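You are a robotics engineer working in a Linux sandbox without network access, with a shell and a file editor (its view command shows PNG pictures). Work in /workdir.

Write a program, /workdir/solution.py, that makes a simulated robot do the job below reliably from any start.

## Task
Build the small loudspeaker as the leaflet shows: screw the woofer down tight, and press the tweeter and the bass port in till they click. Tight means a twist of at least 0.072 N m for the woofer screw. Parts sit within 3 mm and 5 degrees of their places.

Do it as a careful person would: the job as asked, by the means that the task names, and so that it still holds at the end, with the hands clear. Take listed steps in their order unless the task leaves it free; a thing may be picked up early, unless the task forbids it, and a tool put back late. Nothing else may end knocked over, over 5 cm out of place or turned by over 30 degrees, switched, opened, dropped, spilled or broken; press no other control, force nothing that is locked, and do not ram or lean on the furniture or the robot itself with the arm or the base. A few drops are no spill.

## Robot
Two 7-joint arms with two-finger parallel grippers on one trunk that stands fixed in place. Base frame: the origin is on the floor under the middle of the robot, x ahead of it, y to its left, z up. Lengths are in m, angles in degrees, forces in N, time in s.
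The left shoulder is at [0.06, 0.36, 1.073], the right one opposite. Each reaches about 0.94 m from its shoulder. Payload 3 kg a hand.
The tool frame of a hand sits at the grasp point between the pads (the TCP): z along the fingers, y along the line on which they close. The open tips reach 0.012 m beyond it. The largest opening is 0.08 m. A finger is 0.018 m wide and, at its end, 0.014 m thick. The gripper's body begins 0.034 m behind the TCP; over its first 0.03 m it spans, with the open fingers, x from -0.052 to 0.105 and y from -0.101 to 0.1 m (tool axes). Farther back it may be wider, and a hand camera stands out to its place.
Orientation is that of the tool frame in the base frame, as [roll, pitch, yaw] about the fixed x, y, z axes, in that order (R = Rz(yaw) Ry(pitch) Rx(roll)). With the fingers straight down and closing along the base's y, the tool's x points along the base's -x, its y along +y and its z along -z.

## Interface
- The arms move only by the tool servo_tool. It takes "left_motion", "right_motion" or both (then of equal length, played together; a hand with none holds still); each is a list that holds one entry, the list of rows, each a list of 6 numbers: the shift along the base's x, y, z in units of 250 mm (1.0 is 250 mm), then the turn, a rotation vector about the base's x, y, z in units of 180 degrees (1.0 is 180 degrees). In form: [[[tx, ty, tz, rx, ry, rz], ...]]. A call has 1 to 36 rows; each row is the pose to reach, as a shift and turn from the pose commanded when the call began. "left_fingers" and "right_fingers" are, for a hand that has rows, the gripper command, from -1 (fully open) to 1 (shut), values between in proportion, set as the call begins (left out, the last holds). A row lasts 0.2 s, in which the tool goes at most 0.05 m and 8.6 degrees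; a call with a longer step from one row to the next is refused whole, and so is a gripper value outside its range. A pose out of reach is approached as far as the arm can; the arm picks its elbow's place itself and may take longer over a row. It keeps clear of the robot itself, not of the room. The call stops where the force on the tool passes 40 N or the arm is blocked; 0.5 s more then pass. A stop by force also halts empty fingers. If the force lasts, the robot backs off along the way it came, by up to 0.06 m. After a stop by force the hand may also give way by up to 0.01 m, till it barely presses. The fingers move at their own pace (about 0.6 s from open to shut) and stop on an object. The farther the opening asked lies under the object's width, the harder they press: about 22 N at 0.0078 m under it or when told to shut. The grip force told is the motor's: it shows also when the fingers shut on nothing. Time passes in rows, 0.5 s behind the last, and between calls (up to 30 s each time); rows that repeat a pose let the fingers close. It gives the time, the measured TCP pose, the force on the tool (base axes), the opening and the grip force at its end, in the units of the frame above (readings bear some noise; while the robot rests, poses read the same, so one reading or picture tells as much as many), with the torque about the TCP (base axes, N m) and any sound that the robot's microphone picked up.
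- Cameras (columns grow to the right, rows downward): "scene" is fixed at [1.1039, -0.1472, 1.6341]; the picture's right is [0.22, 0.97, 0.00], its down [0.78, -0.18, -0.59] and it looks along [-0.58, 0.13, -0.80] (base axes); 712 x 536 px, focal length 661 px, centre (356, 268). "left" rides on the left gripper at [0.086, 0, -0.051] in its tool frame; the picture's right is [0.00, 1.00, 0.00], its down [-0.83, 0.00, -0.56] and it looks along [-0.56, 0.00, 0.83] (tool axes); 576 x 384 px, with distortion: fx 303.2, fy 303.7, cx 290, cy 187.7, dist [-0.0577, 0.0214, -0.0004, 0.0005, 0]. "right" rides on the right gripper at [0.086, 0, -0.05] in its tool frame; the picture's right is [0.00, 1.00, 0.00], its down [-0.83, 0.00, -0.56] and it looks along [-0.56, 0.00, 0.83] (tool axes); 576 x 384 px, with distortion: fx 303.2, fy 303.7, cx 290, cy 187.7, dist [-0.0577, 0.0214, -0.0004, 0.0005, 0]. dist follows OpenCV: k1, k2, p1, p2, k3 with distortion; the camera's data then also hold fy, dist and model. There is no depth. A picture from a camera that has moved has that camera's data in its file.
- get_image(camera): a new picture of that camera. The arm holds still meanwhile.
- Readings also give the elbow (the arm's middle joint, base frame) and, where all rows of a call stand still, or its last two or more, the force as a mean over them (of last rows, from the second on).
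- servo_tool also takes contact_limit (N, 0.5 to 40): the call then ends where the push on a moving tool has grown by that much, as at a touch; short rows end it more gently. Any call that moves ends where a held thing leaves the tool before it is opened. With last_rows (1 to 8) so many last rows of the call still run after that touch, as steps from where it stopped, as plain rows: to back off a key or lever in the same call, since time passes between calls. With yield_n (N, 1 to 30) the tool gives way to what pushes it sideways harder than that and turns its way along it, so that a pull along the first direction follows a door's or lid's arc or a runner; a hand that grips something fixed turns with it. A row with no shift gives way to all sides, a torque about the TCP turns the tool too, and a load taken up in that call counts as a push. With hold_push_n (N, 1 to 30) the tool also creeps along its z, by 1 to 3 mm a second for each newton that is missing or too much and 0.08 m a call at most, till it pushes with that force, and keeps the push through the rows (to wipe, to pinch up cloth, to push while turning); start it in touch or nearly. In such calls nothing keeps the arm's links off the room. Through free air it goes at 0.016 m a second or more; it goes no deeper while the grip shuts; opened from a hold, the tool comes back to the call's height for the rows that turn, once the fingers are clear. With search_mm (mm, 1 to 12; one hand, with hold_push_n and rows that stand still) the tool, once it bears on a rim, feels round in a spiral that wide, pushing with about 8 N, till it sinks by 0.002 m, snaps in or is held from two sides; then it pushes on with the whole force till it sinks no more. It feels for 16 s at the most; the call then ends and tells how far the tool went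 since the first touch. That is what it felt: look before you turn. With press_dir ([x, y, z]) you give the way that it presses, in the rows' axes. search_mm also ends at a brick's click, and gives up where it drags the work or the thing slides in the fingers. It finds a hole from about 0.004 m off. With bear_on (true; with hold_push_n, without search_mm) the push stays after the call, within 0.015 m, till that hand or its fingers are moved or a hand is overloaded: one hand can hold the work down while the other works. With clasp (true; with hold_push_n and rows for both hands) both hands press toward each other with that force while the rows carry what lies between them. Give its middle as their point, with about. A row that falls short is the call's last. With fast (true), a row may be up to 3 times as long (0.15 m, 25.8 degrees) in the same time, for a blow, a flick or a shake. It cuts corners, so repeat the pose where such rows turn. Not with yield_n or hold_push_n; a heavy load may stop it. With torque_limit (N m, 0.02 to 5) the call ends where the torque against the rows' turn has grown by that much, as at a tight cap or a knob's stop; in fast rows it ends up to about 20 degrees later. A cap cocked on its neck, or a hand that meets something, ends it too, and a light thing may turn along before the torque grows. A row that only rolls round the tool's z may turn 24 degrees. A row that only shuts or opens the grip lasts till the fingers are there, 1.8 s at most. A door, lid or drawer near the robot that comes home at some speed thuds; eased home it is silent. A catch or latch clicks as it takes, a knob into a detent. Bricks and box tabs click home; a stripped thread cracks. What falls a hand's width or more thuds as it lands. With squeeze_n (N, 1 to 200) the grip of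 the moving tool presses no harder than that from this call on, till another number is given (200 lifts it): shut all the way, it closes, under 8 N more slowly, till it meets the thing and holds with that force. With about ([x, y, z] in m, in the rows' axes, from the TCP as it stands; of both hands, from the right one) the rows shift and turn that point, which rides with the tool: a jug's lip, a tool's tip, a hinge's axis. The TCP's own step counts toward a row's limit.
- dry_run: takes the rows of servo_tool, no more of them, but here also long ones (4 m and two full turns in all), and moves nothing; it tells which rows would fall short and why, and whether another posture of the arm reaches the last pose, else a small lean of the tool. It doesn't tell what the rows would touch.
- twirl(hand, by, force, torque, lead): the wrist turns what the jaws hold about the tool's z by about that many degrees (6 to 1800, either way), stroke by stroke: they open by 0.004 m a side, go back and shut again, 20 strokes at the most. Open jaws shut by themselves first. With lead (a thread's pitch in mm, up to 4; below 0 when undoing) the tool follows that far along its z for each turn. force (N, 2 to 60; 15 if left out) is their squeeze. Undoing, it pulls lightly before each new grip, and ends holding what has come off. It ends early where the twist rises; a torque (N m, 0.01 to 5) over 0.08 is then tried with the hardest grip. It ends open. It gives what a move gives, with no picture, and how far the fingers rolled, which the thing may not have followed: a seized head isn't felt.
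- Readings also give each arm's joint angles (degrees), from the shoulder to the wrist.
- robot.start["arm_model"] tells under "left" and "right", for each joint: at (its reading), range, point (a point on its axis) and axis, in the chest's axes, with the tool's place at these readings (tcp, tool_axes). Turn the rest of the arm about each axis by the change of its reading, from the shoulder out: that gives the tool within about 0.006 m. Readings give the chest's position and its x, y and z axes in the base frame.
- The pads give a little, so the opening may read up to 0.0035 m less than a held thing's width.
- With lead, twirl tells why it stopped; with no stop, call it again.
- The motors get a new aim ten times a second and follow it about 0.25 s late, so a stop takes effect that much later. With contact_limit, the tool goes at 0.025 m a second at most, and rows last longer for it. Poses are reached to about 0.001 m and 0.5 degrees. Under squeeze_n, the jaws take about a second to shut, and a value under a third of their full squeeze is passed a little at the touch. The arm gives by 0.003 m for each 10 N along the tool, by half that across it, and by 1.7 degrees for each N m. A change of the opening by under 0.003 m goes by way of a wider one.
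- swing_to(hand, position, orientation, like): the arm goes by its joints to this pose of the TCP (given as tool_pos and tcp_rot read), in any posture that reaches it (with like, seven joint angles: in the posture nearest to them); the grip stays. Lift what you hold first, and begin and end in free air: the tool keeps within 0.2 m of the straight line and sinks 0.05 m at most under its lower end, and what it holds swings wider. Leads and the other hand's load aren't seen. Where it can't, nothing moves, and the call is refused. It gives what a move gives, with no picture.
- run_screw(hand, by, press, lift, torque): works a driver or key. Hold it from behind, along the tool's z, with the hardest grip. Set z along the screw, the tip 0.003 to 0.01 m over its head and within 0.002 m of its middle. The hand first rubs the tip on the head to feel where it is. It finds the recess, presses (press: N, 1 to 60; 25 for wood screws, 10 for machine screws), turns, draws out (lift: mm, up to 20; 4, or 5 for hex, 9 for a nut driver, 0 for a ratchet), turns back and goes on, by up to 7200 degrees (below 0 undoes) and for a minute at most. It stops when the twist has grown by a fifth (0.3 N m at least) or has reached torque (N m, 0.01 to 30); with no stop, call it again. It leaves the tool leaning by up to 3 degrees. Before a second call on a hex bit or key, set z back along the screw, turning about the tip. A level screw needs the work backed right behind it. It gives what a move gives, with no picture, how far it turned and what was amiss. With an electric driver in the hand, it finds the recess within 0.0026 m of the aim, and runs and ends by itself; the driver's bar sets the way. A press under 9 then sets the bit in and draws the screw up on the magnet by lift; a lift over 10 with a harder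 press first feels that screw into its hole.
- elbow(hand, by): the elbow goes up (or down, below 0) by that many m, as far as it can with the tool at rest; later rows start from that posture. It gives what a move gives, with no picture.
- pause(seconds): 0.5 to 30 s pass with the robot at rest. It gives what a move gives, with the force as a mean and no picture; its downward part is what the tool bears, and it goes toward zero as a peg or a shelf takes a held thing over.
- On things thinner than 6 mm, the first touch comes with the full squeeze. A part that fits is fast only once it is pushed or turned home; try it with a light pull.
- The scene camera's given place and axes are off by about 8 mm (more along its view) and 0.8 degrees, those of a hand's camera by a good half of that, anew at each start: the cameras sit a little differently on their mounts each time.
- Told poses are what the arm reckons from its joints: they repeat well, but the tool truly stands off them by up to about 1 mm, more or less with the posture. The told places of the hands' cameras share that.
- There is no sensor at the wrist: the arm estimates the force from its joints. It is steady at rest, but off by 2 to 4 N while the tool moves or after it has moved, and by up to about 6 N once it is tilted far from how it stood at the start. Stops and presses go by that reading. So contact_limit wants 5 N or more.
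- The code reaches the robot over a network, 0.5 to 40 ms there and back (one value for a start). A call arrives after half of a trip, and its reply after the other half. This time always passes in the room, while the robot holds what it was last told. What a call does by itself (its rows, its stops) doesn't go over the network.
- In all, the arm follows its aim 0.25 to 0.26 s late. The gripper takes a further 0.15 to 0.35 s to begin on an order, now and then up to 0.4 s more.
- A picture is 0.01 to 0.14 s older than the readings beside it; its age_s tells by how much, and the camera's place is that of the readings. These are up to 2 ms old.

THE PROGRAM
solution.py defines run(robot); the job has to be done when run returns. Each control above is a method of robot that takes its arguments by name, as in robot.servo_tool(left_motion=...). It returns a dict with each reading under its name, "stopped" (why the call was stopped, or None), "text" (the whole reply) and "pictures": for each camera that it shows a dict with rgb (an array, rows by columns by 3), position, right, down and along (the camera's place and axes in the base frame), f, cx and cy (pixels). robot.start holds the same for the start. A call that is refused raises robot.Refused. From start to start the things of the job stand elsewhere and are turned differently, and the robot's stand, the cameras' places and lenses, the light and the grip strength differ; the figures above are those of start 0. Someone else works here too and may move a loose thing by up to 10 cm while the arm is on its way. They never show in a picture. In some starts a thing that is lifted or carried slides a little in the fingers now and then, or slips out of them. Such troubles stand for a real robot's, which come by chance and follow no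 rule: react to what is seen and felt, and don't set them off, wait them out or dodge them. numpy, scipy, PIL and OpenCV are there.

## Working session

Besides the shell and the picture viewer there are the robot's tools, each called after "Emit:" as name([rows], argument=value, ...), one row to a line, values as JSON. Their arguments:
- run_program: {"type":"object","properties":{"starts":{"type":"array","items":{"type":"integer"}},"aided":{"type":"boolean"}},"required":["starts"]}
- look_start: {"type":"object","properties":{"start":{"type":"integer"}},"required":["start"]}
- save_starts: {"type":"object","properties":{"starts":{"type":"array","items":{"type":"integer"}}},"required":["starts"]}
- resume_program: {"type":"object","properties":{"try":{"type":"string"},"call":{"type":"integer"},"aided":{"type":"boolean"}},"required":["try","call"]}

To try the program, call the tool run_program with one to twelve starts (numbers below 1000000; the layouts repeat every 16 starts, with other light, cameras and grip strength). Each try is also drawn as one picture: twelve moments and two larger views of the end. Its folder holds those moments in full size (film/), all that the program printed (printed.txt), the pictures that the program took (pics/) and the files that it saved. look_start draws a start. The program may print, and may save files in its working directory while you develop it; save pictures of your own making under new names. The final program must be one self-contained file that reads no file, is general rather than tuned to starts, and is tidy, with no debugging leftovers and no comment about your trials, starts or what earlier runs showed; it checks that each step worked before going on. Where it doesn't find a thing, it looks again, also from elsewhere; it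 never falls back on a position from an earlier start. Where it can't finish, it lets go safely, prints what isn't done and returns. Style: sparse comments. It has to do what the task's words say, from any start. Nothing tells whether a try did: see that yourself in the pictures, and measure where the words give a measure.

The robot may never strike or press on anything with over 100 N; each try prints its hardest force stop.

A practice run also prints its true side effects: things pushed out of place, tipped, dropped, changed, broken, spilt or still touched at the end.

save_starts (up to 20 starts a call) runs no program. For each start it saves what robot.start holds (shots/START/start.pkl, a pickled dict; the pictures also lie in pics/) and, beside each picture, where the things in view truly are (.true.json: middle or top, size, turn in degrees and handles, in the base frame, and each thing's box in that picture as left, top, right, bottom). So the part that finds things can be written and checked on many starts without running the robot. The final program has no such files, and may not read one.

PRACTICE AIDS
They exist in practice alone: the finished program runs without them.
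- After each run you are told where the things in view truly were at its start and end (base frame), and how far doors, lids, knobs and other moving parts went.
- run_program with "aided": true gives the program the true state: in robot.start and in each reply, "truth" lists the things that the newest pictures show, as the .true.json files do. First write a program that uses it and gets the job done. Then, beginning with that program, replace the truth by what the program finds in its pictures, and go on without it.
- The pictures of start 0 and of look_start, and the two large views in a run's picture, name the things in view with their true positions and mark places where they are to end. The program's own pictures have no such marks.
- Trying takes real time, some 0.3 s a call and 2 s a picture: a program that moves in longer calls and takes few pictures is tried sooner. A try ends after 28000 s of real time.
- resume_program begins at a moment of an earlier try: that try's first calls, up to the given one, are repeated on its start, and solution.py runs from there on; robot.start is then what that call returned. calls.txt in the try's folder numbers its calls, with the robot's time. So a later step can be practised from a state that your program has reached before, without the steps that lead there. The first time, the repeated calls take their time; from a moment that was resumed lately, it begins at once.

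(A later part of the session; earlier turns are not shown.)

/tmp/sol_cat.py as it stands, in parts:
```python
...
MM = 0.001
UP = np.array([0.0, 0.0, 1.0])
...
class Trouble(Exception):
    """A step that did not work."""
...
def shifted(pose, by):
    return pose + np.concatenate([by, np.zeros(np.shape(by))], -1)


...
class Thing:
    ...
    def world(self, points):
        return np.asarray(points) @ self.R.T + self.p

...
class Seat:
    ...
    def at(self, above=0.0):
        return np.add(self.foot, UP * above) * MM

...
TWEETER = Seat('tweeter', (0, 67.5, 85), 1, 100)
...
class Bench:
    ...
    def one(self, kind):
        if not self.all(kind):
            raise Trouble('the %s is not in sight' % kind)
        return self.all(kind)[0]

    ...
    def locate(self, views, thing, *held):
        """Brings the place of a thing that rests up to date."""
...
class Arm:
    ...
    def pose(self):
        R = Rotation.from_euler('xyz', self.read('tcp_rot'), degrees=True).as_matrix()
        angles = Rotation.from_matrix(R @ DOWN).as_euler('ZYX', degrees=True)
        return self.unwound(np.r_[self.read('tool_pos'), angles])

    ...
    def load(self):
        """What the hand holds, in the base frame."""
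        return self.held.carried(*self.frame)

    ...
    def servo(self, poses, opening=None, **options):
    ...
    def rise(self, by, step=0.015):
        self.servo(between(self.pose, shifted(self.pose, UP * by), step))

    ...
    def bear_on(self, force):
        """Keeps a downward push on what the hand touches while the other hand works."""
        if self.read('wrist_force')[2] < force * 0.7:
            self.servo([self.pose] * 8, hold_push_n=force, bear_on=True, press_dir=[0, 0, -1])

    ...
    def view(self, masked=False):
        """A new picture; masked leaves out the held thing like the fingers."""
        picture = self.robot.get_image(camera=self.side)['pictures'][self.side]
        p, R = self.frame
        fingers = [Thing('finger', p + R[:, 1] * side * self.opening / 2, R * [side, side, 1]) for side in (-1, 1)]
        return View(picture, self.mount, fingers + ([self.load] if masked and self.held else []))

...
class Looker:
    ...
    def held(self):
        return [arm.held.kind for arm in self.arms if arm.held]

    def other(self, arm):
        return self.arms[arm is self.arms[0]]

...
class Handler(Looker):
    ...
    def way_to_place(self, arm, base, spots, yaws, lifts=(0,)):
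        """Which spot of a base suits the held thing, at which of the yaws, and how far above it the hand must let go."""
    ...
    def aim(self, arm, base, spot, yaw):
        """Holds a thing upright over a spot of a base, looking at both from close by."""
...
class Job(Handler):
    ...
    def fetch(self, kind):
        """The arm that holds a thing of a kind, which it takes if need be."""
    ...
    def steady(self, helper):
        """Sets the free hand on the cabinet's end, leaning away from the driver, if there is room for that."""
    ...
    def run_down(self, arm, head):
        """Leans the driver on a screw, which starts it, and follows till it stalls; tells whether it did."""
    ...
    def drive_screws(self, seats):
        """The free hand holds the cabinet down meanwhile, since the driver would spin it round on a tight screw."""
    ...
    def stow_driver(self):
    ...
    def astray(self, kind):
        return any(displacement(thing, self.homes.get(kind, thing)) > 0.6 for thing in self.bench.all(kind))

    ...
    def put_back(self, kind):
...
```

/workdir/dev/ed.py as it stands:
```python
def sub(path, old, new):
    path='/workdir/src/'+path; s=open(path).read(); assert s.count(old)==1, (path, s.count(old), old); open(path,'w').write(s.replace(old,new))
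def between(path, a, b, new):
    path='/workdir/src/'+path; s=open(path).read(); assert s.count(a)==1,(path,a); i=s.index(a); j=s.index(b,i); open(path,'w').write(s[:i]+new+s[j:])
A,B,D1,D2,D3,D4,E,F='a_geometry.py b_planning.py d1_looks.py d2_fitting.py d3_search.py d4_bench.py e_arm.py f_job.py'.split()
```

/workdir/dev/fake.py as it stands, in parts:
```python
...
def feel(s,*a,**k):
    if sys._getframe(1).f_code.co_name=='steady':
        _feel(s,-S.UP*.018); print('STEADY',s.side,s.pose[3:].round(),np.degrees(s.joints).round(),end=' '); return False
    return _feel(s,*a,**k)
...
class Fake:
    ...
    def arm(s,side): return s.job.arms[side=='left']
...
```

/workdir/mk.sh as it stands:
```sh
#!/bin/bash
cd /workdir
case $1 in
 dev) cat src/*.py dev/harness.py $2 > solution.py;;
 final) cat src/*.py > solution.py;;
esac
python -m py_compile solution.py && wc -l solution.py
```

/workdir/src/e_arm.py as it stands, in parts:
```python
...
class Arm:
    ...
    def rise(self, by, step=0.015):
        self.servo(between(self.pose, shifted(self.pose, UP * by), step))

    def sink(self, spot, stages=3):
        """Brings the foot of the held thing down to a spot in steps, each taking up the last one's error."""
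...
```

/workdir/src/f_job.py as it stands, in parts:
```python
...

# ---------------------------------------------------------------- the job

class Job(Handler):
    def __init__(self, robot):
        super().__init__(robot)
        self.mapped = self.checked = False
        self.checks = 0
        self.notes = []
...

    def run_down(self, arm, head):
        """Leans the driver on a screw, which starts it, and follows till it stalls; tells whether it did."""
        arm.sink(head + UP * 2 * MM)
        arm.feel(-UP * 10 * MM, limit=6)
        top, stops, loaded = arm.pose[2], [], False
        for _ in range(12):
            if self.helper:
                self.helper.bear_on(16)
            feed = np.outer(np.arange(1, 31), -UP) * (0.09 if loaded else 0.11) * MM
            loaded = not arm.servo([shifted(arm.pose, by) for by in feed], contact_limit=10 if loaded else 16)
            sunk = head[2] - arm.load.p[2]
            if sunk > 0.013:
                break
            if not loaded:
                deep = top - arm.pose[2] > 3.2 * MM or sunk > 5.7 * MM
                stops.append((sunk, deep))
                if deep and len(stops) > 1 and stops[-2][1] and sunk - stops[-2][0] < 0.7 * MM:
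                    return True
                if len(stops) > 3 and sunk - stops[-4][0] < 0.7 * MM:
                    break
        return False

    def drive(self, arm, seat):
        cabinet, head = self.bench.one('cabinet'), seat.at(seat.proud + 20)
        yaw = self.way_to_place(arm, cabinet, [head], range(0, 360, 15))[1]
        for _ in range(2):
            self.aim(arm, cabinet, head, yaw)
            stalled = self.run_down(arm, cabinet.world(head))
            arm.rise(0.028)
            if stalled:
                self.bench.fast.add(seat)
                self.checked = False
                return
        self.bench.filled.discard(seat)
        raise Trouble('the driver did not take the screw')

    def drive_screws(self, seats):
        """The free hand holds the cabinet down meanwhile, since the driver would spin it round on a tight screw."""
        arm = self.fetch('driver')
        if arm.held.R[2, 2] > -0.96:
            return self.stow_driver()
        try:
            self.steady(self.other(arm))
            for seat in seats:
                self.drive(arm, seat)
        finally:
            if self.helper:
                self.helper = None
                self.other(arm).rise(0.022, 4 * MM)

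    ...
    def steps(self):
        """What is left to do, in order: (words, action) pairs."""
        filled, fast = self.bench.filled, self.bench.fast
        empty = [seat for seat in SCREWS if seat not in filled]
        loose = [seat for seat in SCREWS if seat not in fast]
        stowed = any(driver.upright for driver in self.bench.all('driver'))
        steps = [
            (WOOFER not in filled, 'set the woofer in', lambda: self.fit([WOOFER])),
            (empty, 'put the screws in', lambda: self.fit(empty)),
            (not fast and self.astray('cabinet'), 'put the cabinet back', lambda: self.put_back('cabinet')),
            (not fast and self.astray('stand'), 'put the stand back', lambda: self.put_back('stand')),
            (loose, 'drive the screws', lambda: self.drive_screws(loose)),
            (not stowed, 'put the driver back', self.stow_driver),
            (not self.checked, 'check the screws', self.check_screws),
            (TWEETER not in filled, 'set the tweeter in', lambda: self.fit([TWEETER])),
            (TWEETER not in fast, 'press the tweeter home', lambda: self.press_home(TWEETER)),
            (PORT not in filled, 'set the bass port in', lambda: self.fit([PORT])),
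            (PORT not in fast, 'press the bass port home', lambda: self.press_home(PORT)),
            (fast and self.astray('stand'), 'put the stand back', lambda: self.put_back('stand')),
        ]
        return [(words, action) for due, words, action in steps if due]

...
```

```bash
cd /workdir; cat src/d4_bench.py; cat dev/harness.py; cat dev/tw3.py
```

```text
# ---------------------------------------------------------------- the map of the table

@dataclass(frozen=True)
class Seat:
    """A part's place in the cabinet (mm): its foot when home, how much higher it first rests, and the hole's mouth."""
    kind: str
    foot: tuple
    proud: float
    mouth: float

    def at(self, above=0.0):
        return np.add(self.foot, UP * above) * MM

    @property
    def depth(self):
        return (self.mouth - self.foot[2] - self.proud) * MM


WOOFER = Seat('woofer', (0, 0, 66), 0, 100)
SCREWS = [Seat('screw', (x, y, 87), 5, 103) for x, y in ((-31, -31), (31, 31), (-31, 31), (31, -31))]
TWEETER = Seat('tweeter', (0, 67.5, 85), 1, 100)
PORT = Seat('port', (0, -67.5, 40), 1, 100)
SEATS = [WOOFER, *SCREWS, TWEETER, PORT]
HOLSTER = np.array([0, 0, 6]) * MM
LETTERING = np.array([0, -90, 100]) * MM
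PARTS = ('woofer', 'port', 'tweeter', 'screw')
HEAVY = ('cabinet', 'stand')


class Bench:
    def __init__(self):
        self.things, self.doubts, self.misses = [], [], []
        self.filled, self.fast = set(), set()
        self.table = Thing('table', np.array([1.02, 0, TABLE]))
        self.corners, self.floor = None, np.zeros((0, 2), np.float32)

    def all(self, kind):
        return [thing for thing in self.things if thing.kind == kind]

    def one(self, kind):
        if not self.all(kind):
            raise Trouble('the %s is not in sight' % kind)
        return self.all(kind)[0]

    def lacking(self, kind, held):
        """How many parts of a kind are neither in the cabinet, nor on the map, nor among the held kinds."""
        empty = [seat for seat in SEATS if seat.kind == kind and seat not in self.filled]
        return max(0, len(empty) - len(self.all(kind)) - held.count(kind))

    def rider(self, seat):
        cabinet = self.one('cabinet')
        return Thing(seat.kind, cabinet.world(seat.at(seat.proud * (seat not in self.fast))), cabinet.R)

    def train(self, base):
        """A heavy thing and what moves with it; the last of them is its handle."""
        return [base] + [driver for driver in self.all('driver') if base.kind == 'stand' and driver.upright]

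    def slid(self, base, goal):
        return [replace(goal)] + [replace(thing, p=thing.p + goal.p - base.p) for thing in self.train(base)[1:]]

    def others(self, *without):
        """What may hide a thing or show behind it."""
        seats = [seat for seat in SEATS if seat in self.filled and seat not in without]
        return [thing for thing in self.things if thing.kind in LOOKS and thing not in without] + [
            self.rider(seat) for seat in seats]

    def obstacles(self, *without):
        """All but the table; the parts in the cabinet go with it."""
        seats = SEATS if any(thing.kind == 'cabinet' for thing in without) else ()
        return self.others(*without, *seats) + self.all('wall') + [thing for _, thing in self.doubts]

    def room(self, points):
        """How far the points keep inside the part of the table that is in use."""
        return min(min(cv2.pointPolygonTest(self.floor, tuple(point), True) for point in points[:, :2]) + 0.025,
                   (points[:, :2] - self.corners[0]).min(), (self.corners[1] - points[:, :2]).min())

    def find_cabinet(self, views):
        riders = [self.rider(seat) for seat in self.filled]
        fits = [near(cabinet, views, riders, 8, (-3, 0, 3)) for cabinet in self.all('cabinet')]
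        share, cabinet = best(search('cabinet', views, [], TABLE, 1, 1, fits) or [(0, None)])
        if share < LIKELY:
            raise Trouble('the cabinet is not in sight')
        ways = [refine(spun(cabinet, angle), views, riders, spread_of(3, 3, 3, 0, 0, 2)) for angle in (0, 180)]
        if self.filled:
            ways = [(thing.R[:, 0] @ self.one('cabinet').R[:, 0], thing) for _, thing in ways]
        cabinet = best(ways)[1]
        return replace(cabinet, p=np.r_[cabinet.p[:2], TABLE])

    def align(self, views):
        """Takes up each view's own small error by shifting it till the cabinet shows where the map has it."""
        cabinet = self.one('cabinet')
        for view in views:
            share, seen = refine(cabinet, [view], self.others(cabinet), spread_of(3, 3, 0, 0, 0, 1), width=4)
            if share > SURE:
                view.eye = view.eye + cabinet.p - seen.p

    def map_large(self, views, held):
        """Finds all but the parts anew; held lists the kinds that are in a hand."""
        cabinet, before = self.find_cabinet(views), self.things
        self.things, self.doubts = [cabinet], []
        self.align(views)
        for kind in ('leaflet', 'stand', 'driver', 'block', 'rack', 'hand driver'):
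            if kind in held:
                continue
            fits = [self.in_stand(views)] if kind == 'driver' and self.all('stand') else []
            if not fits or fits[0][0] < LIKELY:
                fits = search(kind, views, self.others(), TABLE, 1 if kind == 'leaflet' else self.on_table())
            self.things += [thing for share, thing in fits[:1] if share > LIKELY] or [
                thing for thing in before if thing.kind == kind and kind not in GRIPS]
            if kind == 'leaflet':
                self.corners = table_top(views, self.others())
        back = max([0.44] + [thing.bounds()[1][1] - 0.17 for thing in self.all('leaflet')])
        self.things.append(Thing('wall', np.array([0, back + 0.07, TABLE])))

    def on_table(self):
        return ((FIELD > self.corners[0] - 0.005) & (FIELD < self.corners[1])).all(-1)

    def in_stand(self, views):
        stand = self.one('stand')
        return near(Thing('driver', stand.world(HOLSTER), stand.R), views, self.others(), 3, range(0, 360, 15))

    def search_part(self, kind, views, region, count, guesses):
        """Fits of parts on the table or on the cabinet, best first; one counts more that stands where it stood."""
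        known = self.others()
        top = (self.one('cabinet').distance(level_at(TABLE + 0.01).reshape(-1, 3)) < 0).reshape(region.shape)
        fits = [weighed(near(guess, views, known, 3), views, known) for guess in guesses if guess.kind == kind]
        fits = [(share + 0.1 * (share > 0.2), thing) for share, thing in fits]
        for level, where in ((TABLE, region & ~top), (TABLE + 0.1, region & top)):
            fits = search(kind, views, known, level, where, count, fits)
        return [fit for fit in fits if (centre(fit[1])[:2] > self.corners[0] - 3 * MM).all()]

    def map_parts(self, views, before, held, sure):
        """Finds the loose parts; those that are not sure enough, and screws that have moved, become doubts."""
        def plain(screw):
            return stands(screw) and (not len(self.floor) or any(length(screw.p - old.p) < 4 * MM for old in before))

        region = self.on_table() & (length(FIELD - self.one('cabinet').p[:2]) < 0.4)
        for kind in PARTS:
            count = self.lacking(kind, held)
            fits = self.search_part(kind, views, region, count, before)[:count + 5] if count else []
            self.things += [thing for share, thing in fits[:count] if share > sure and (kind != 'screw' or plain(thing))]
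            if self.lacking(kind, held):
                self.doubts += [(share, thing) for share, thing in fits if share > 0.18 and thing not in self.things]
        outlines = [thing.outline()[:, :2] for thing in self.others()]
        self.floor = cv2.convexHull(np.float32(np.vstack([self.floor, *outlines])))[:, 0]

    def search_near(self, doubt, views):
        """The best fit, if any, that close views give at or near a doubtful part.

        It counts little on the cabinet's lettering and where the fingers have found nothing."""
        spot = centre(doubt)
        if doubt.kind == 'screw':
            fits = [search_screw(views, self.others(), TABLE + 0.1 * (spot[2] > TABLE + 0.08), spot[:2])]
        else:
            fits = self.search_part(doubt.kind, views, length(FIELD - spot[:2]) < 0.02, 1, [])[:1]
        decoys = np.array([self.one('cabinet').world(LETTERING), *self.misses])
        return [(share if length(decoys - centre(thing)).min() > 0.017 else min(share, LIKELY + 0.01), thing)
                for share, thing in fits]

    def in_seat(self, seat, views):
        """How well a part shows at a seat, and where it is."""
        rider, others = self.rider(seat), self.others(seat)
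        turns = [(0, 0, 0)]
        if seat is WOOFER:
            turns += [(0, 0, yaw) for yaw in span(42, 6)]
        elif seat in SCREWS and seat not in self.fast:
            turns += [turn(way) @ [12, 0, 0] for way in range(0, 360, 45)]
        starts = [nudged(rider, spread_of(0, 0, 0, *by), rider.world(UP * seat.depth), np.eye(3)) for by in turns]
        start = best([slide(start, views, others, changes_of(z=span(1))) for start in starts], 0.05)[1]
        return track(start, views, others, spread_of(0.7, 0.7, 1.5, 1, 1, 2), changes_of(z=range(-5, 11)))

    def check_seat(self, seat, views):
        """Notes whether a seat is filled; a part that sits askew in it counts as loose."""
        share, part = self.in_seat(seat, views)
        rider = self.rider(seat)
        off = part.within(rider.p, rider.R)
        if share > (FAIR if seat in SCREWS and (len(views) > 1 or length(off.p) < 0.7 * MM) else SURE):
            beside = length(off.world(UP * seat.depth)[:2]) > 3 * MM
            if beside or off.p[2] > 3 * MM or seat is WOOFER and abs(off.yaw) > 2.5:
                self.things.append(part)
            else:
                self.filled.add(seat)

    def locate(self, views, thing, *held):
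        """Brings the place of a thing that rests up to date."""
        turning = np.clip(np.degrees(1.5 * MM / LOOKS[thing.kind].radius), 2, 6)
        swivels = thing.kind == 'stand'
        changes = changes_of(span(7), span(7), yaw=span(9 * swivels, 3))
        starts = [thing] + [spun(thing, angle) for angle in (-16, 16, -32, 32) if swivels]
        share, seen = best([track(start, views, self.others(thing) + list(held), spread_of(1.5, 1.5, 0, 0, 0, turning),
                                  changes, (centre(thing), np.eye(3))) for start in starts], 0.1)
        if share < (FAINT if not thing.upright else LIKELY if thing.kind in ('screw', 'cabinet', 'port') else FAIR):
            raise Trouble('the %s is not where it was seen' % thing.kind)
        thing.p, thing.R = seen.p, seen.R


import pickle, sys, traceback, copy
np.set_printoptions(precision=1, suppress=True, linewidth=200)
KIND={'loudspeaker cabinet':'cabinet','woofer':'woofer','tweeter':'tweeter','bass port':'port','woofer screw':'screw','yellow screwdriver block':'stand','woofer screw block':'block','electric cross screwdriver':'driver'}
MID={'cabinet':.05,'woofer':.023,'tweeter':.0125,'port':.0325,'screw':.01,'stand':.035,'block':.012,'driver':.153}
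class Recorder:
    def __init__(s,robot): s._r=robot; s.start=robot.start; s.Refused=robot.Refused; s.n=0; s.k=0; s.job=None; s.truth=[]
    def __getattr__(s,name):
        f=getattr(s._r,name)
        def call(**kw):
            o=f(**kw); s.k+=1; s.truth=o.get('truth') or s.truth
            fr=sys._getframe(1); names=[]
            while fr and fr.f_code.co_name not in('run','advance'): names.append(fr.f_code.co_name); fr=fr.f_back
            tag='<'.join(n for n in names if n not in('servo','view','build','<lambda>','wrapped','attempt','go','view_among'))
            extra=[x[:150] for x in o['text'].split('\n') if x.startswith(('heard','stopped','row','left hand','right hand')) or 'short' in x]
            extra=['touch' if 'as much as was asked' in x else x for x in extra]
            side=kw.get('hand') or ('left' if 'left_motion' in kw else 'right')
            if name=='get_image':
                s.n+=1; j=s.job
                pickle.dump({'pic':o['pictures'][kw['camera']],'side':kw['camera'],'tag':tag,'call':s.k,'last':{k:v for k,v in {**j.readings,**o}.items() if k not in('pictures','arm_model')},'state':state(j)},open('p%03d.pkl'%s.n,'wb'))
                LOG.write('%d pic %d %s %s\n'%(s.k,s.n,kw['camera'],tag))
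            else: LOG.write('%d t%s %s %s %s %s w%s F%s q%s %s\n'%(s.k,o['t'],side[0],tag,o[side+'_tool_pos'],o[side+'_tcp_rot'],o[side+'_grip_width'],o[side+'_wrist_force'],[round(x) for x in o[side+'_joint angles']],str(extra or '')+(' T%s other F%s'%(o[side+'_ft_torque'],o.get(s.job.other(s.job.arms[side=='left']).side+'_wrist_force')) if s.job.helper else '')))
            if set(extra)-{'touch','heard: snap'}: print('  call',s.k,tag[:30],[x[:90] for x in extra])
            LOG.flush()
            return o
        return call
def flat(t): return t and (t.kind,t.p.copy(),t.R.copy())
def state(j):
    b=j.bench; ix=lambda S:sorted(SEATS.index(x) for x in S)
    return dict(things=[flat(t) for t in b.things],filled=ix(b.filled),fast=ix(b.fast),tried=ix(j.tried),corners=b.corners,floor=b.floor,held=[flat(a.held) for a in j.arms],pinch=[a.pinch for a in j.arms],
        mounts=[a.mount.copy() for a in j.arms],homes={k:flat(t) for k,t in j.homes.items()},flags={k:getattr(j,k) for k in('calibrated','failures','mapped','checked','checks')})
def restore(j,d):
    b=j.bench; T=lambda t:t and Thing(*t); b.things=[T(t) for t in d['things']]; b.corners,b.floor=d['corners'],d['floor']
    b.filled,b.fast,j.tried=({SEATS[i] for i in d[k]} for k in('filled','fast','tried')); j.homes={k:T(t) for k,t in d['homes'].items()}
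    for a,h,p,m in zip(j.arms,d['held'],d['pinch'],d['mounts']): a.held,a.pinch=T(h),p; a.mount[:]=m
    for k,v in d['flags'].items(): setattr(j,k,v)
def err(t):
    c=[x for x in REC.truth if KIND.get(x['name'])==t.kind]
    if not c: return '%s at %s tilt %.0f'%(t.kind,t.p*1000,t.tilt)
    m=t.world([0,0,MID[t.kind]]); x=min(c,key=lambda x:length(np.array(x['centre'])-m)); per={'woofer':90,'driver':180}.get(t.kind,180)
    return '%s err %s yaw %.1f tilt %.1f/%s'%(t.kind,(m-x['centre'])*1000,(t.yaw-x['yaw']+per/2)%per-per/2,t.tilt,x.get('tilt',0))
def note(*a): LOG.write('   # '+' '.join(map(str,a))+'\n'); LOG.flush()
def spy(owner,name,after):
    f=getattr(owner,name) if owner else globals()[name]
    def wrapped(*a,**k):
        try: r=f(*a,**k)
        except Exception as e: note(name,'raised',repr(e),'last share %.2f'%SH[0]); raise
        after(r,*a); return r
    if owner: setattr(owner,name,wrapped)
    else: globals()[name]=wrapped
SH=[0]
def keep(r,*a): SH[0]=r[0]
def setup(robot):
    global LOG,REC
    LOG=open('log.txt','w'); REC=Recorder(robot); job=REC.job=Job(REC)
    spy(None,'refine',keep); spy(None,'track',keep)
    spy(Bench,'locate',lambda r,b,v,t,*h:note('locate %.2f'%SH[0],err(t)))
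    spy(Arm,'see_gripped',lambda r,a,*x:note('gripped %.2f'%SH[0],err(a.load),'hand',a.pose[3:]))
    spy(Arm,'see_held',lambda r,a,*x:note('held %.2f'%SH[0],err(a.load)))
    spy(Bench,'in_seat',lambda r,b,s,v:note('in_seat %.2f'%r[0],err(r[1]),'off',(r[1].p-b.rider(s).p)*1000,'%.1f'%r[1].within(b.rider(s).p,b.rider(s).R).yaw))
    spy(Bench,'map_parts',lambda r,b,*a:note('map',[(t.kind,(t.p[:2]*1000).round().tolist()) for t in b.things],'doubts',[(round(s,2),t.kind,(t.p*1000).round().tolist(),round(t.tilt)) for s,t in b.doubts]))
    spy(Bench,'search_part',lambda r,b,k,v,*a:note('search',k,len(v),[(round(s,2),(t.p*1000).round().tolist(),round(t.tilt)) for s,t in r[:6]]))
    g0=Arm.gauge
    def gauge(a,spot):
        b=a.held.p.copy(); r=g0(a,spot); note('gauge %.1f'%((a.held.p-b)@(b-EYE)/length(b-EYE)*1000),r); return r
    Arm.gauge=gauge
    spy(Handler,'way_to_place',lambda r,*a:note('place',r))
    spy(Job,'run_down',lambda r,j,a,h,*x:note('run_down',r,'sunk %.1f'%((h[2]-a.load.p[2])*1000)))
    def attempt(self,action,*a):
        try: action(*a); return True
        except Exception as e:
            print('Setback:',repr(e),'call',REC.k,'pic',REC.n,[f.name for f in traceback.extract_tb(e.__traceback__) if f.name not in('wrapped','<lambda>')][2:]); note('SETBACK',repr(e),traceback.format_exc() if not isinstance(e,Trouble) else '')
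            if globals().get('STOP_AFTER') is not None and self.failures>=STOP_AFTER: self.failures=99
            return False
    Job.attempt=attempt
    return job
def run(robot):
    job=setup(robot); job.build(); print('calls',REC.k,'t',job.readings['t'])
def resumed(robot,run,pic):
    d=pickle.load(open('/workdir/runs/%s/p%03d.pkl'%(run,pic),'rb')); n=int(run.split('start')[1])
    st=pickle.load(open('/workdir/shots/%d/start.pkl'%(n%16),'rb'))
    for k in('arm_model','chest position'): robot.start.setdefault(k,st[k])
    job=setup(robot); job.readings.update(robot.pause(seconds=.5)); restore(job,d['state']); return job
import glob,re,sys,os,pickle,numpy as np
rows=[]
for r in sorted(glob.glob('/workdir/runs/079*')):
    RE=[list(map(float,re.findall(r'\((-?[\d.]+),',l))) for l in open(r+'/printed.txt') if l.startswith('RE')]
    P=[];cabs=[];cur=None
    for l in open(r+'/log.txt'):
        m=re.match(r'\d+ t\S+ l (feel<)?run_down\S* \[(.*?)\] \[(.*?)\] \S+ F\[(.*?)\].* T\[(.*?)\]',l)
        if m:
            y=float(m[3].split(',')[2]); z=float(m[2].split(',')[2])
            if m[1]: y0=y; cur=[]
            else: cur.append('%s%.1f/%.1f'%('C' if 'click' in l else 'T' if 'touch' in l else 'K' if 'passed its' in l else '.',(y-y0+180)%360-180,float(m[5].split(',')[2])))
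        if l.startswith('   # run_down'): P.append(' '.join(cur))
        m=re.match(r'\d+ pic (\d+) left yaw',l)
        if m: cabs.append([x['yaw'] for x in pickle.load(open(r+'/p%03d.pkl'%int(m[1]),'rb'))['last']['truth'] if x['name']=='loudspeaker cabinet'][0])
    for i,(a,b) in enumerate(RE):
        dc=cabs[2*i]-cabs[2*i+1]
        rows.append(((a-b-dc)%360,dc,r[-3:],P[2*i],'C' in P[2*i+1],'K' in P[2*i+1]))
for x in sorted(rows): print(*x)
```

```bash
cd /workdir; python dev/tw3.py; sed -n 300,314p src/f_job.py
```

```text
6.0 0.0 215 .0.0/0.1 .0.0/0.1 .0.5/0.1 T0.6/-0.1 .1.3/0.2 T0.9/0.1 False True
14.0 0.0 211 .0.0/-0.1 .0.0/-0.0 .0.0/-0.1 T0.4/-0.0 .0.9/0.2 T0.7/0.0 True True
15.0 0.0 218 .0.0/0.0 .0.0/0.1 K0.9/0.0 .1.5/0.5 T1.2/-0.1 False True
18.0 2.0 212 .-0.6/-0.0 .-0.5/-0.1 .-0.5/-0.1 T0.0/-0.1 .-0.2/-0.1 T-0.3/-0.2 False True
19.0 1.0 224 .0.0/-0.1 .0.0/-0.0 .0.1/0.0 T0.7/0.2 K0.4/0.1 False True
22.0 1.0 216 .0.1/-0.0 .0.0/0.0 .0.2/0.2 K0.7/0.2 .1.4/0.0 K1.5/0.0 False True
26.0 3.0 214 .0.0/0.1 .0.0/0.1 .0.6/0.6 T0.4/0.1 .0.8/0.2 T0.8/0.1 False True
27.0 0.0 218 .0.0/0.1 .0.0/0.0 .0.7/0.2 T0.3/-0.1 .0.8/0.3 T0.4/-0.1 .0.6/0.0 T0.5/-0.0 False True
27.0 2.0 222 .0.0/0.0 .0.0/0.2 T0.0/0.1 .0.0/0.2 T0.8/-0.1 .1.1/0.5 T1.5/0.1 .1.8/0.3 T2.2/0.1 False True
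28.0 0.0 225 .0.0/0.2 .0.0/0.2 .0.2/0.4 T0.0/0.1 .0.1/0.2 T0.5/0.2 False True
29.0 0.0 214 .0.0/0.1 .0.0/0.1 .0.4/0.2 T0.7/0.2 K1.0/-0.1 False False
29.0 0.0 218 .0.0/-0.0 .0.0/0.1 .0.3/0.3 T0.0/-0.0 .0.3/0.1 T0.1/-0.1 False True
29.0 2.0 225 .0.1/0.1 .0.0/0.1 .0.5/0.4 T0.1/0.2 .0.1/0.1 T0.0/0.1 False True
31.0 0.0 218 .0.0/0.1 .0.0/0.1 T-0.1/-0.0 .1.0/0.1 T0.9/-0.1 False True
32.0 -1.0 211 .0.0/0.1 .0.0/0.1 .0.7/0.6 K0.6/-0.1 K1.1/-0.1 False True
34.0 1.0 214 .0.0/0.0 .0.0/0.0 .0.0/0.1 T0.3/0.1 .0.6/0.3 T0.4/-0.1 False True
37.0 0.0 212 .0.0/0.0 .0.0/-0.2 K0.7/-0.1 T0.7/-0.1 False True
37.0 3.0 214 .0.0/0.1 .0.0/0.1 K0.7/-0.2 K1.4/0.0 False True
38.0 0.0 212 .0.0/-0.0 .0.0/-0.1 T0.5/-0.1 .0.7/0.1 T0.4/-0.1 .0.4/-0.1 T0.3/0.0 True True
40.0 1.0 220 .0.0/0.0 .0.0/0.0 .0.2/0.1 K0.6/-0.1 .0.6/-0.0 K0.7/-0.1 False True
41.0 0.0 211 .0.0/-0.1 .0.1/-0.1 T0.1/-0.1 .0.2/-0.1 T0.8/-0.1 False True
44.0 0.0 224 .0.1/-0.1 .0.1/-0.1 .0.4/0.1 T0.2/-0.1 .-0.1/-0.1 T0.0/-0.1 False True
45.0 -1.0 216 .0.1/0.0 .0.1/-0.1 T0.1/0.0 .0.4/0.1 T0.5/0.0 T0.7/0.1 False True
47.0 0.0 225 .0.0/0.3 .0.0/0.2 .0.0/0.2 T0.1/0.3 .0.1/0.3 T0.3/0.2 False True
57.0 0.0 216 .0.0/0.0 T0.8/0.7 C0.1/0.2 T0.6/-0.1 False True
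59.0 6.0 224 .0.0/-0.1 .0.0/-0.1 T-0.2/-0.1 .0.0/0.2 T0.7/-0.2 True True
60.0 0.0 220 .0.0/-0.1 .0.1/-0.0 T0.2/-0.1 .0.3/0.1 T0.2/-0.2 False True
62.0 0.0 216 .0.0/0.0 T0.0/-0.1 .0.0/-0.1 T0.0/0.1 .0.0/0.2 T0.0/0.0 T0.5/0.0 True False
62.0 3.0 222 .0.0/0.1 .0.0/0.2 T0.2/0.1 .1.1/0.5 K0.9/0.0 False True
63.0 0.0 220 .0.1/-0.1 .0.1/-0.1 .0.0/-0.1 .0.4/-0.1 T0.1/-0.2 .0.5/0.4 T0.1/-0.1 .0.4/0.1 T0.1/0.1 False True
70.0 0.0 212 .0.1/-0.0 .0.1/-0.1 .0.0/-0.1 T0.1/-0.2 .0.5/0.2 T0.6/-0.3 False True
73.0 1.0 215 .0.0/0.1 .0.0/0.1 T0.0/0.1 .0.1/0.1 T0.1/0.1 .0.1/0.0 T0.4/-0.0 False True
85.0 0.0 224 .0.0/-0.0 .0.0/-0.1 .0.0/0.0 K0.7/-0.1 .0.8/-0.1 T0.6/-0.0 False True
91.0 4.0 222 .0.0/-0.0 .0.0/0.1 .0.4/0.8 T1.4/0.5 C0.6/0.4 T0.5/0.1 False True
93.0 0.0 225 .0.0/0.2 .0.0/0.2 .0.5/0.7 K0.8/0.2 .1.1/0.7 T0.7/0.2 False True
94.0 0.0 220 .-0.4/0.1 .-0.4/-0.1 .-0.4/-0.0 T-0.4/-0.0 .-0.4/-0.2 T-0.4/-0.2 .-0.4/-0.3 T-0.4/-0.2 False True
100.0 4.0 215 .0.2/0.1 .0.1/0.2 .0.1/0.2 T0.2/0.2 .0.2/0.1 T0.4/0.1 False True
111.0 22.0 215 .0.0/0.1 .0.0/0.2 .0.4/0.4 T0.2/0.1 K1.0/0.0 True True
114.0 1.0 211 .0.1/-0.1 .0.1/-0.1 .0.1/0.0 T0.2/-0.1 .0.4/-0.1 T0.3/-0.2 False True
124.0 5.0 222 .0.0/0.0 T0.0/0.1 .0.6/0.2 T-0.1/0.1 False True
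    def aim(self, arm, base, spot, yaw):
        """Holds a thing upright over a spot of a base, looking at both from close by."""
        # From lower down, the port's black foot would not show against its hole.
        gap = 0.04 if arm.held.kind == 'port' else 0.014
        for looks in range(4):
            pose = arm.unwound(placings(arm.held, arm.pose, base.world(spot) + UP * gap, [base.yaw + yaw])[0])
            off = max(length(pose[:3] - arm.pose[:3]) / (4 * MM), length(turn_between(arm.frame[1], axes(pose))) / 4)
            if looks and off < 1 + looks // 3:
                return arm.move(pose)
            if looks < 3:
                self.travel(arm, pose)
                view = arm.view()
                self.bench.locate([view], base, arm.load)
                arm.see_held(view, self.bench.others())
        raise Trouble('could not line up the %s' % arm.held.kind)
```

```bash
cd /workdir/dev; cp -r ../src /tmp/src_079; cat > e_tmp.py <<'EOF'
from ed import *
between(F,"    def run_down(self, arm, head):","    def drive_screws(self, seats):",'''    def run_down(self, arm, head):
        """Leans the driver on a screw, which starts it, and follows till it stalls.

        Tells whether the screw is down, and whether it has twisted the wrist as only a tight one can."""
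        arm.sink(head + UP * 2 * MM)
        arm.feel(-UP * 10 * MM, limit=6)
        deep = min(head[2] - arm.load.p[2] + 3.2 * MM, 5.7 * MM)
        stops, yaws, loaded, down = [], [], False, False
        for _ in range(16):
            if self.helper:
                self.helper.bear_on(16)
            feed = np.outer(np.arange(1, 31), -UP) * (0.09 if loaded else 0.11) * MM
            loaded = not arm.servo([shifted(arm.pose, by) for by in feed], contact_limit=10 if loaded else 16)
            sunk = head[2] - arm.load.p[2]
            if sunk > 0.013:
                return False, False
            yaws.append(arm.pose[3])
            tight = (yaws - np.minimum.accumulate(yaws)).max() > WRIST_GIVE * 3 * TIGHT
            if not loaded:
                stops.append(sunk)
                down = len(stops) > 1 and min(stops[-2:]) > deep and sunk - stops[-2] < 0.7 * MM
                if down and tight or len(stops) > 3 and sunk - stops[-4] < 0.7 * MM:
                    break
        return down, tight

    def drive(self, arm, seat):
        cabinet, head = self.bench.one('cabinet'), seat.at(seat.proud + 20)
        yaw = self.way_to_place(arm, cabinet, [head], range(0, 360, 15))[1]
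        for _ in range(3):
            self.aim(arm, cabinet, head, yaw)
            down, tight = self.run_down(arm, cabinet.world(head))
            arm.rise(0.028)
            if down and tight:
                break
        if not down:
            self.bench.filled.discard(seat)
            raise Trouble('the driver did not take the screw')
        if not tight:
            self.notes.append('a screw is down but was not felt to be tight')
        self.bench.fast.add(seat)
        self.checked = False

''')
sub(F,'''        arm = self.fetch('driver')
        if arm.held.R[2, 2] > -0.96:
            return self.stow_driver()
        try:
            self.steady(self.other(arm))
            for seat in seats:
                self.drive(arm, seat)
''','''        arm, cabinet = self.fetch('driver'), self.bench.one('cabinet')
        if arm.held.R[2, 2] > -0.96:
            return self.stow_driver()
        self.homes.setdefault('cabinet', replace(cabinet))
        try:
            self.steady(self.other(arm))
            for seat in seats:
                self.drive(arm, seat)
            self.bench.locate([arm.view()], cabinet, arm.load)
''')
sub(F,'''            (not fast and self.astray('cabinet'), 'put the cabinet back', lambda: self.put_back('cabinet')),
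            (not fast and self.astray('stand'), 'put the stand back', lambda: self.put_back('stand')),
            (loose, 'drive the screws', lambda: self.drive_screws(loose)),
            (not stowed, 'put the driver back', self.stow_driver),
''','''            (TWEETER not in self.tried and self.astray('cabinet'), 'put the cabinet back', lambda: self.put_back('cabinet')),
            (not fast and self.astray('stand'), 'put the stand back', lambda: self.put_back('stand')),
            (loose, 'drive the screws', lambda: self.drive_screws(loose)),
            (not stowed, 'put the driver back', self.stow_driver),
''')
sub(F,'''# ---------------------------------------------------------------- the job

''','''# ---------------------------------------------------------------- the job

TIGHT = 0.072  # N m
WRIST_GIVE = 1.7  # degrees for each N m


''')
sub(E,'''        self.servo(between(self.pose, shifted(self.pose, UP * by), step))

    def sink''','''        goal = shifted(self.pose, UP * by)
        if self.servo(between(self.pose, goal, step)):
            self.servo(between(self.pose, shifted(self.pose, UP * (goal[2] - self.pose[2])), step))

    def sink''')
EOF
python e_tmp.py; cd ..; ./mk.sh dev; grep -n "def between" -A12 src/*.py; cat dev/fake.py
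```

```text
2338 solution.py
src/b_planning.py:128:def between(a, b, step=0.01, degrees=4.0):
src/b_planning.py-129-    count = int(max(length(b[:3] - a[:3]) / step, length(b[3:] - a[3:]) / degrees)) + 1
src/b_planning.py-130-    return np.linspace(a, b, count + 1)[1:]
src/b_planning.py-131-
src/b_planning.py-132-
src/b_planning.py-133-def route(arm, goal, balls, things):
src/b_planning.py-134-    """Corners of the lowest free way to a pose: straight up, across, straight down."""
src/b_planning.py-135-    start = arm.pose
src/b_planning.py-136-    middle = (start + goal) / 2
src/b_planning.py-137-    toward = arm.chain.points[0] - middle[:3]
src/b_planning.py-138-    detours = [[], [shifted(middle, toward * [0.2, 0.2, 0]) * [1, 1, 1, 1, 0, 0]],
src/b_planning.py-139-               [shifted(start, toward * [0.25, 0.25, 0])], [shifted(goal, toward * [0.25, 0.25, 0])]]
src/b_planning.py-140-    for detour in detours:

# kinematic stand-in for the robot: checks planning only
import sys,traceback; sys.path.insert(0,'/workdir/dev')
from tw import *
S=load_src(); Rot=S.Rotation
class V:
    def __init__(s,m): s.mount=m
S.Arm.view=lambda s,masked=False:V(s.mount)
S.Arm.see_gripped=S.Arm.see_held=S.Bench.locate=S.Bench.align=S.fit_mount=lambda *a:None
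S.Bench.find_cabinet=lambda s,v:[t for t in W if t.kind=='cabinet'][0]
def map_large(s,v,h):
    if len(s.things)<2:
        s.things=[t for t in W if t.kind!='table']; s.corners=np.array([[.338,-.159+SH.get(N%16,0)],[1.06,.45]])
        s.floor=S.cv2.convexHull(np.float32(np.vstack([t.outline()[:,:2] for t in s.others()])))[:,0]
S.Bench.map_large=map_large; S.Bench.map_parts=lambda *a:None
S.Bench.check_seat=lambda s,seat,v:s.filled.add(seat)
S.Bench.in_seat=lambda s,seat,v:(0,s.rider(seat))
S.Job.run_down=lambda *a:True
S.Arm.gauge=lambda *a:True
_feel=S.Arm.feel
def feel(s,*a,**k):
    if sys._getframe(1).f_code.co_name=='steady':
        _feel(s,-S.UP*.018); print('STEADY',s.side,s.pose[3:].round(),np.degrees(s.joints).round(),end=' '); return False
    return _feel(s,*a,**k)
S.Arm.feel=feel
def bear(s,force,clicks=None):
    if clicks: s.clicks=clicks
S.Arm.bear_down=bear
def search_near(s,d,v):
    if d.kind=='screw' and not d.upright: d=S.spun(S.resting('screw',S.RESTS['screw'][1],S.TABLE,S.centre(d)[:2]),S.heading(d))
    return [(1,d)]
S.Bench.search_near=search_near
def world2(n):
    W=world(S,n)
    for t in W:
        if t.kind=='wall': t.p[1]=max(t.p[1],0.51)
        if t.kind=='hand driver': t.p=t.p-t.R[:,0]*0.054+S.UP*.0155; t.R=t.R@S.turn(0,90)
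    return W
class Fake:
    class Refused(Exception): pass
    def __init__(s,n):
        s.start=pickle.load(open(f'/workdir/shots/{n}/start.pkl','rb')); s.n=0; s.worst={}; s.q6=99
    def arm(s,side): return s.job.arms[side=='left']
    def swing_to(s,hand,**k):
        arm=s.arm(hand); (np.linalg.norm(arm.pose[:3]-arm.home[:3])>.03) and print('[swing %s]'%sys._getframe(4).f_code.co_name,end=' '); return {hand+'_joint angles':np.array(k['like']),hand+'_tool_pos':k['position'],hand+'_tcp_rot':k['orientation']}
    def servo_tool(s,**kw):
        s.n+=1; side='left' if 'left_motion' in kw else 'right'; arm=s.arm(side)
        p0=arm.pose; q=arm.joints; last=p0; out={'stopped':None,'text':'snap' if sys._getframe(2).f_code.co_name=='press_home' else ''}
        for row in np.array(kw[side+'_motion'][0]):
            R=Rot.from_rotvec(row[3:]*np.pi).as_matrix()@S.axes(p0); pose=arm.unwound(np.r_[p0[:3]+row[:3]*.25,Rot.from_matrix(R@S.DOWN).as_euler('ZYX',degrees=True)])
            assert np.linalg.norm(pose[:3]-last[:3])<=0.05 and np.degrees(Rot.from_matrix(R@S.axes(last).T).magnitude())<=8.6
            if 'contact_limit' in kw and pose[2]<.8:
                B=S.posed(arm.balls(),pose)[0]
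                if (B[:,2]-B[:,3]).min()<S.TABLE-.0008: out['stopped']='touch'; break
            if np.abs(pose-last).max()>1e-6:
                qq,ok=arm.chain.solve(pose[None],q,last); q=qq[0]
                if not ok[0]: s.worst[sys._getframe(3).f_code.co_name]=(side,pose.round(2).tolist())
            last=pose
        out[side+'_tool_pos']=last[:3]; out[side+'_tcp_rot']=Rot.from_matrix(S.axes(last)).as_euler('xyz',degrees=True); out[side+'_joint angles']=np.degrees(q)
        if side+'_fingers' in kw:
            w=(1-kw[side+'_fingers'])*0.04
            if w==0:
                f=sys._getframe(3); w=f.f_locals['grip'].width/1000; arm.opening>w+.001 and print(side[0]+':'+f.f_locals['thing'].kind[:4],last[3:].round().astype(int).tolist(),end=' ')
            out[side+'_grip_width']=w; out[side+'_grasp_force']=20
        return out
def attempt(self,action,*a):
    try: action(*a); return True
    except S.Trouble as e: print('TROUBLE',e,[f.name for f in traceback.extract_tb(e.__traceback__)][2:]); self.failures+=2; return False
S.Job.attempt=attempt
import os
if os.environ.get('SKEW'): S.GRIPS['screw'].skew=int(os.environ['SKEW'])
if __name__=='__main__':
  for N in map(int,sys.argv[1:]) if len(sys.argv)>1 else range(16):
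    W=world2(N); r=Fake(N); r.job=S.Job(r); t0=time.time()
    print('==',N,end=' ')
    r.job.build()
    print('   calls',r.n,'time',round(time.time()-t0),r.worst,flush=True)
```

```bash
cd /workdir/dev; sed -i 's/S.Job.run_down=lambda \*a:True/S.Job.run_down=lambda *a:(True,True)/' fake.py; python fake.py 3 5; cd ..; awk 'length>120 {print FILENAME": "FNR": "length}' src/*.py
```

```text
== 3 l:woof [-71, 0, 0] l:scre [3, 0, 0] r:scre [190, -10, 0] l:scre [-135, 15, 0] r:scre [-2, 15, 0] l:driv [-17, 0, 0] STEADY right [-87.  65.   0.] [-10.  30.  26. 128.  82.  52.  28.] l:twee [-79, 10, 0] r:port [3, 0, 0] The loudspeaker is built.
   calls 185 time 12 {}
== 5 r:woof [136, 0, 0] l:scre [88, 25, 0] l:driv [-16, 0, 0] l:scre [-133, 25, 0] l:port [25, 10, 0] l:scre [-188, 35, 0] l:cabi [1, 0, 0] l:scre [88, 15, 0] l:cabi [1, 0, 0] l:driv [-16, 0, 0] l:driv [-16, 0, 0] STEADY right [-89.  65.  -0.] [  5.  35.  22. 118.  91.  47.  31.] r:twee [-12, -5, 0] l:port [-30, 10, 0] The loudspeaker is built.
   calls 233 time 20 {}
src/a_geometry.py: 101: 121
src/d1_looks.py: 95: 122
src/d1_looks.py: 105: 125
src/d1_looks.py: 106: 124
src/d2_fitting.py: 23: 127
src/d3_search.py: 99: 122
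src/d3_search.py: 182: 122
src/d4_bench.py: 143: 121
src/f_job.py: 67: 121
src/f_job.py: 187: 121
src/f_job.py: 210: 125
src/f_job.py: 291: 121
src/f_job.py: 359: 123
src/f_job.py: 455: 124
src/f_job.py: 461: 121
src/f_job.py: 578: 125
src/f_job.py: 599: 122
src/f_job.py: 791: 125
```

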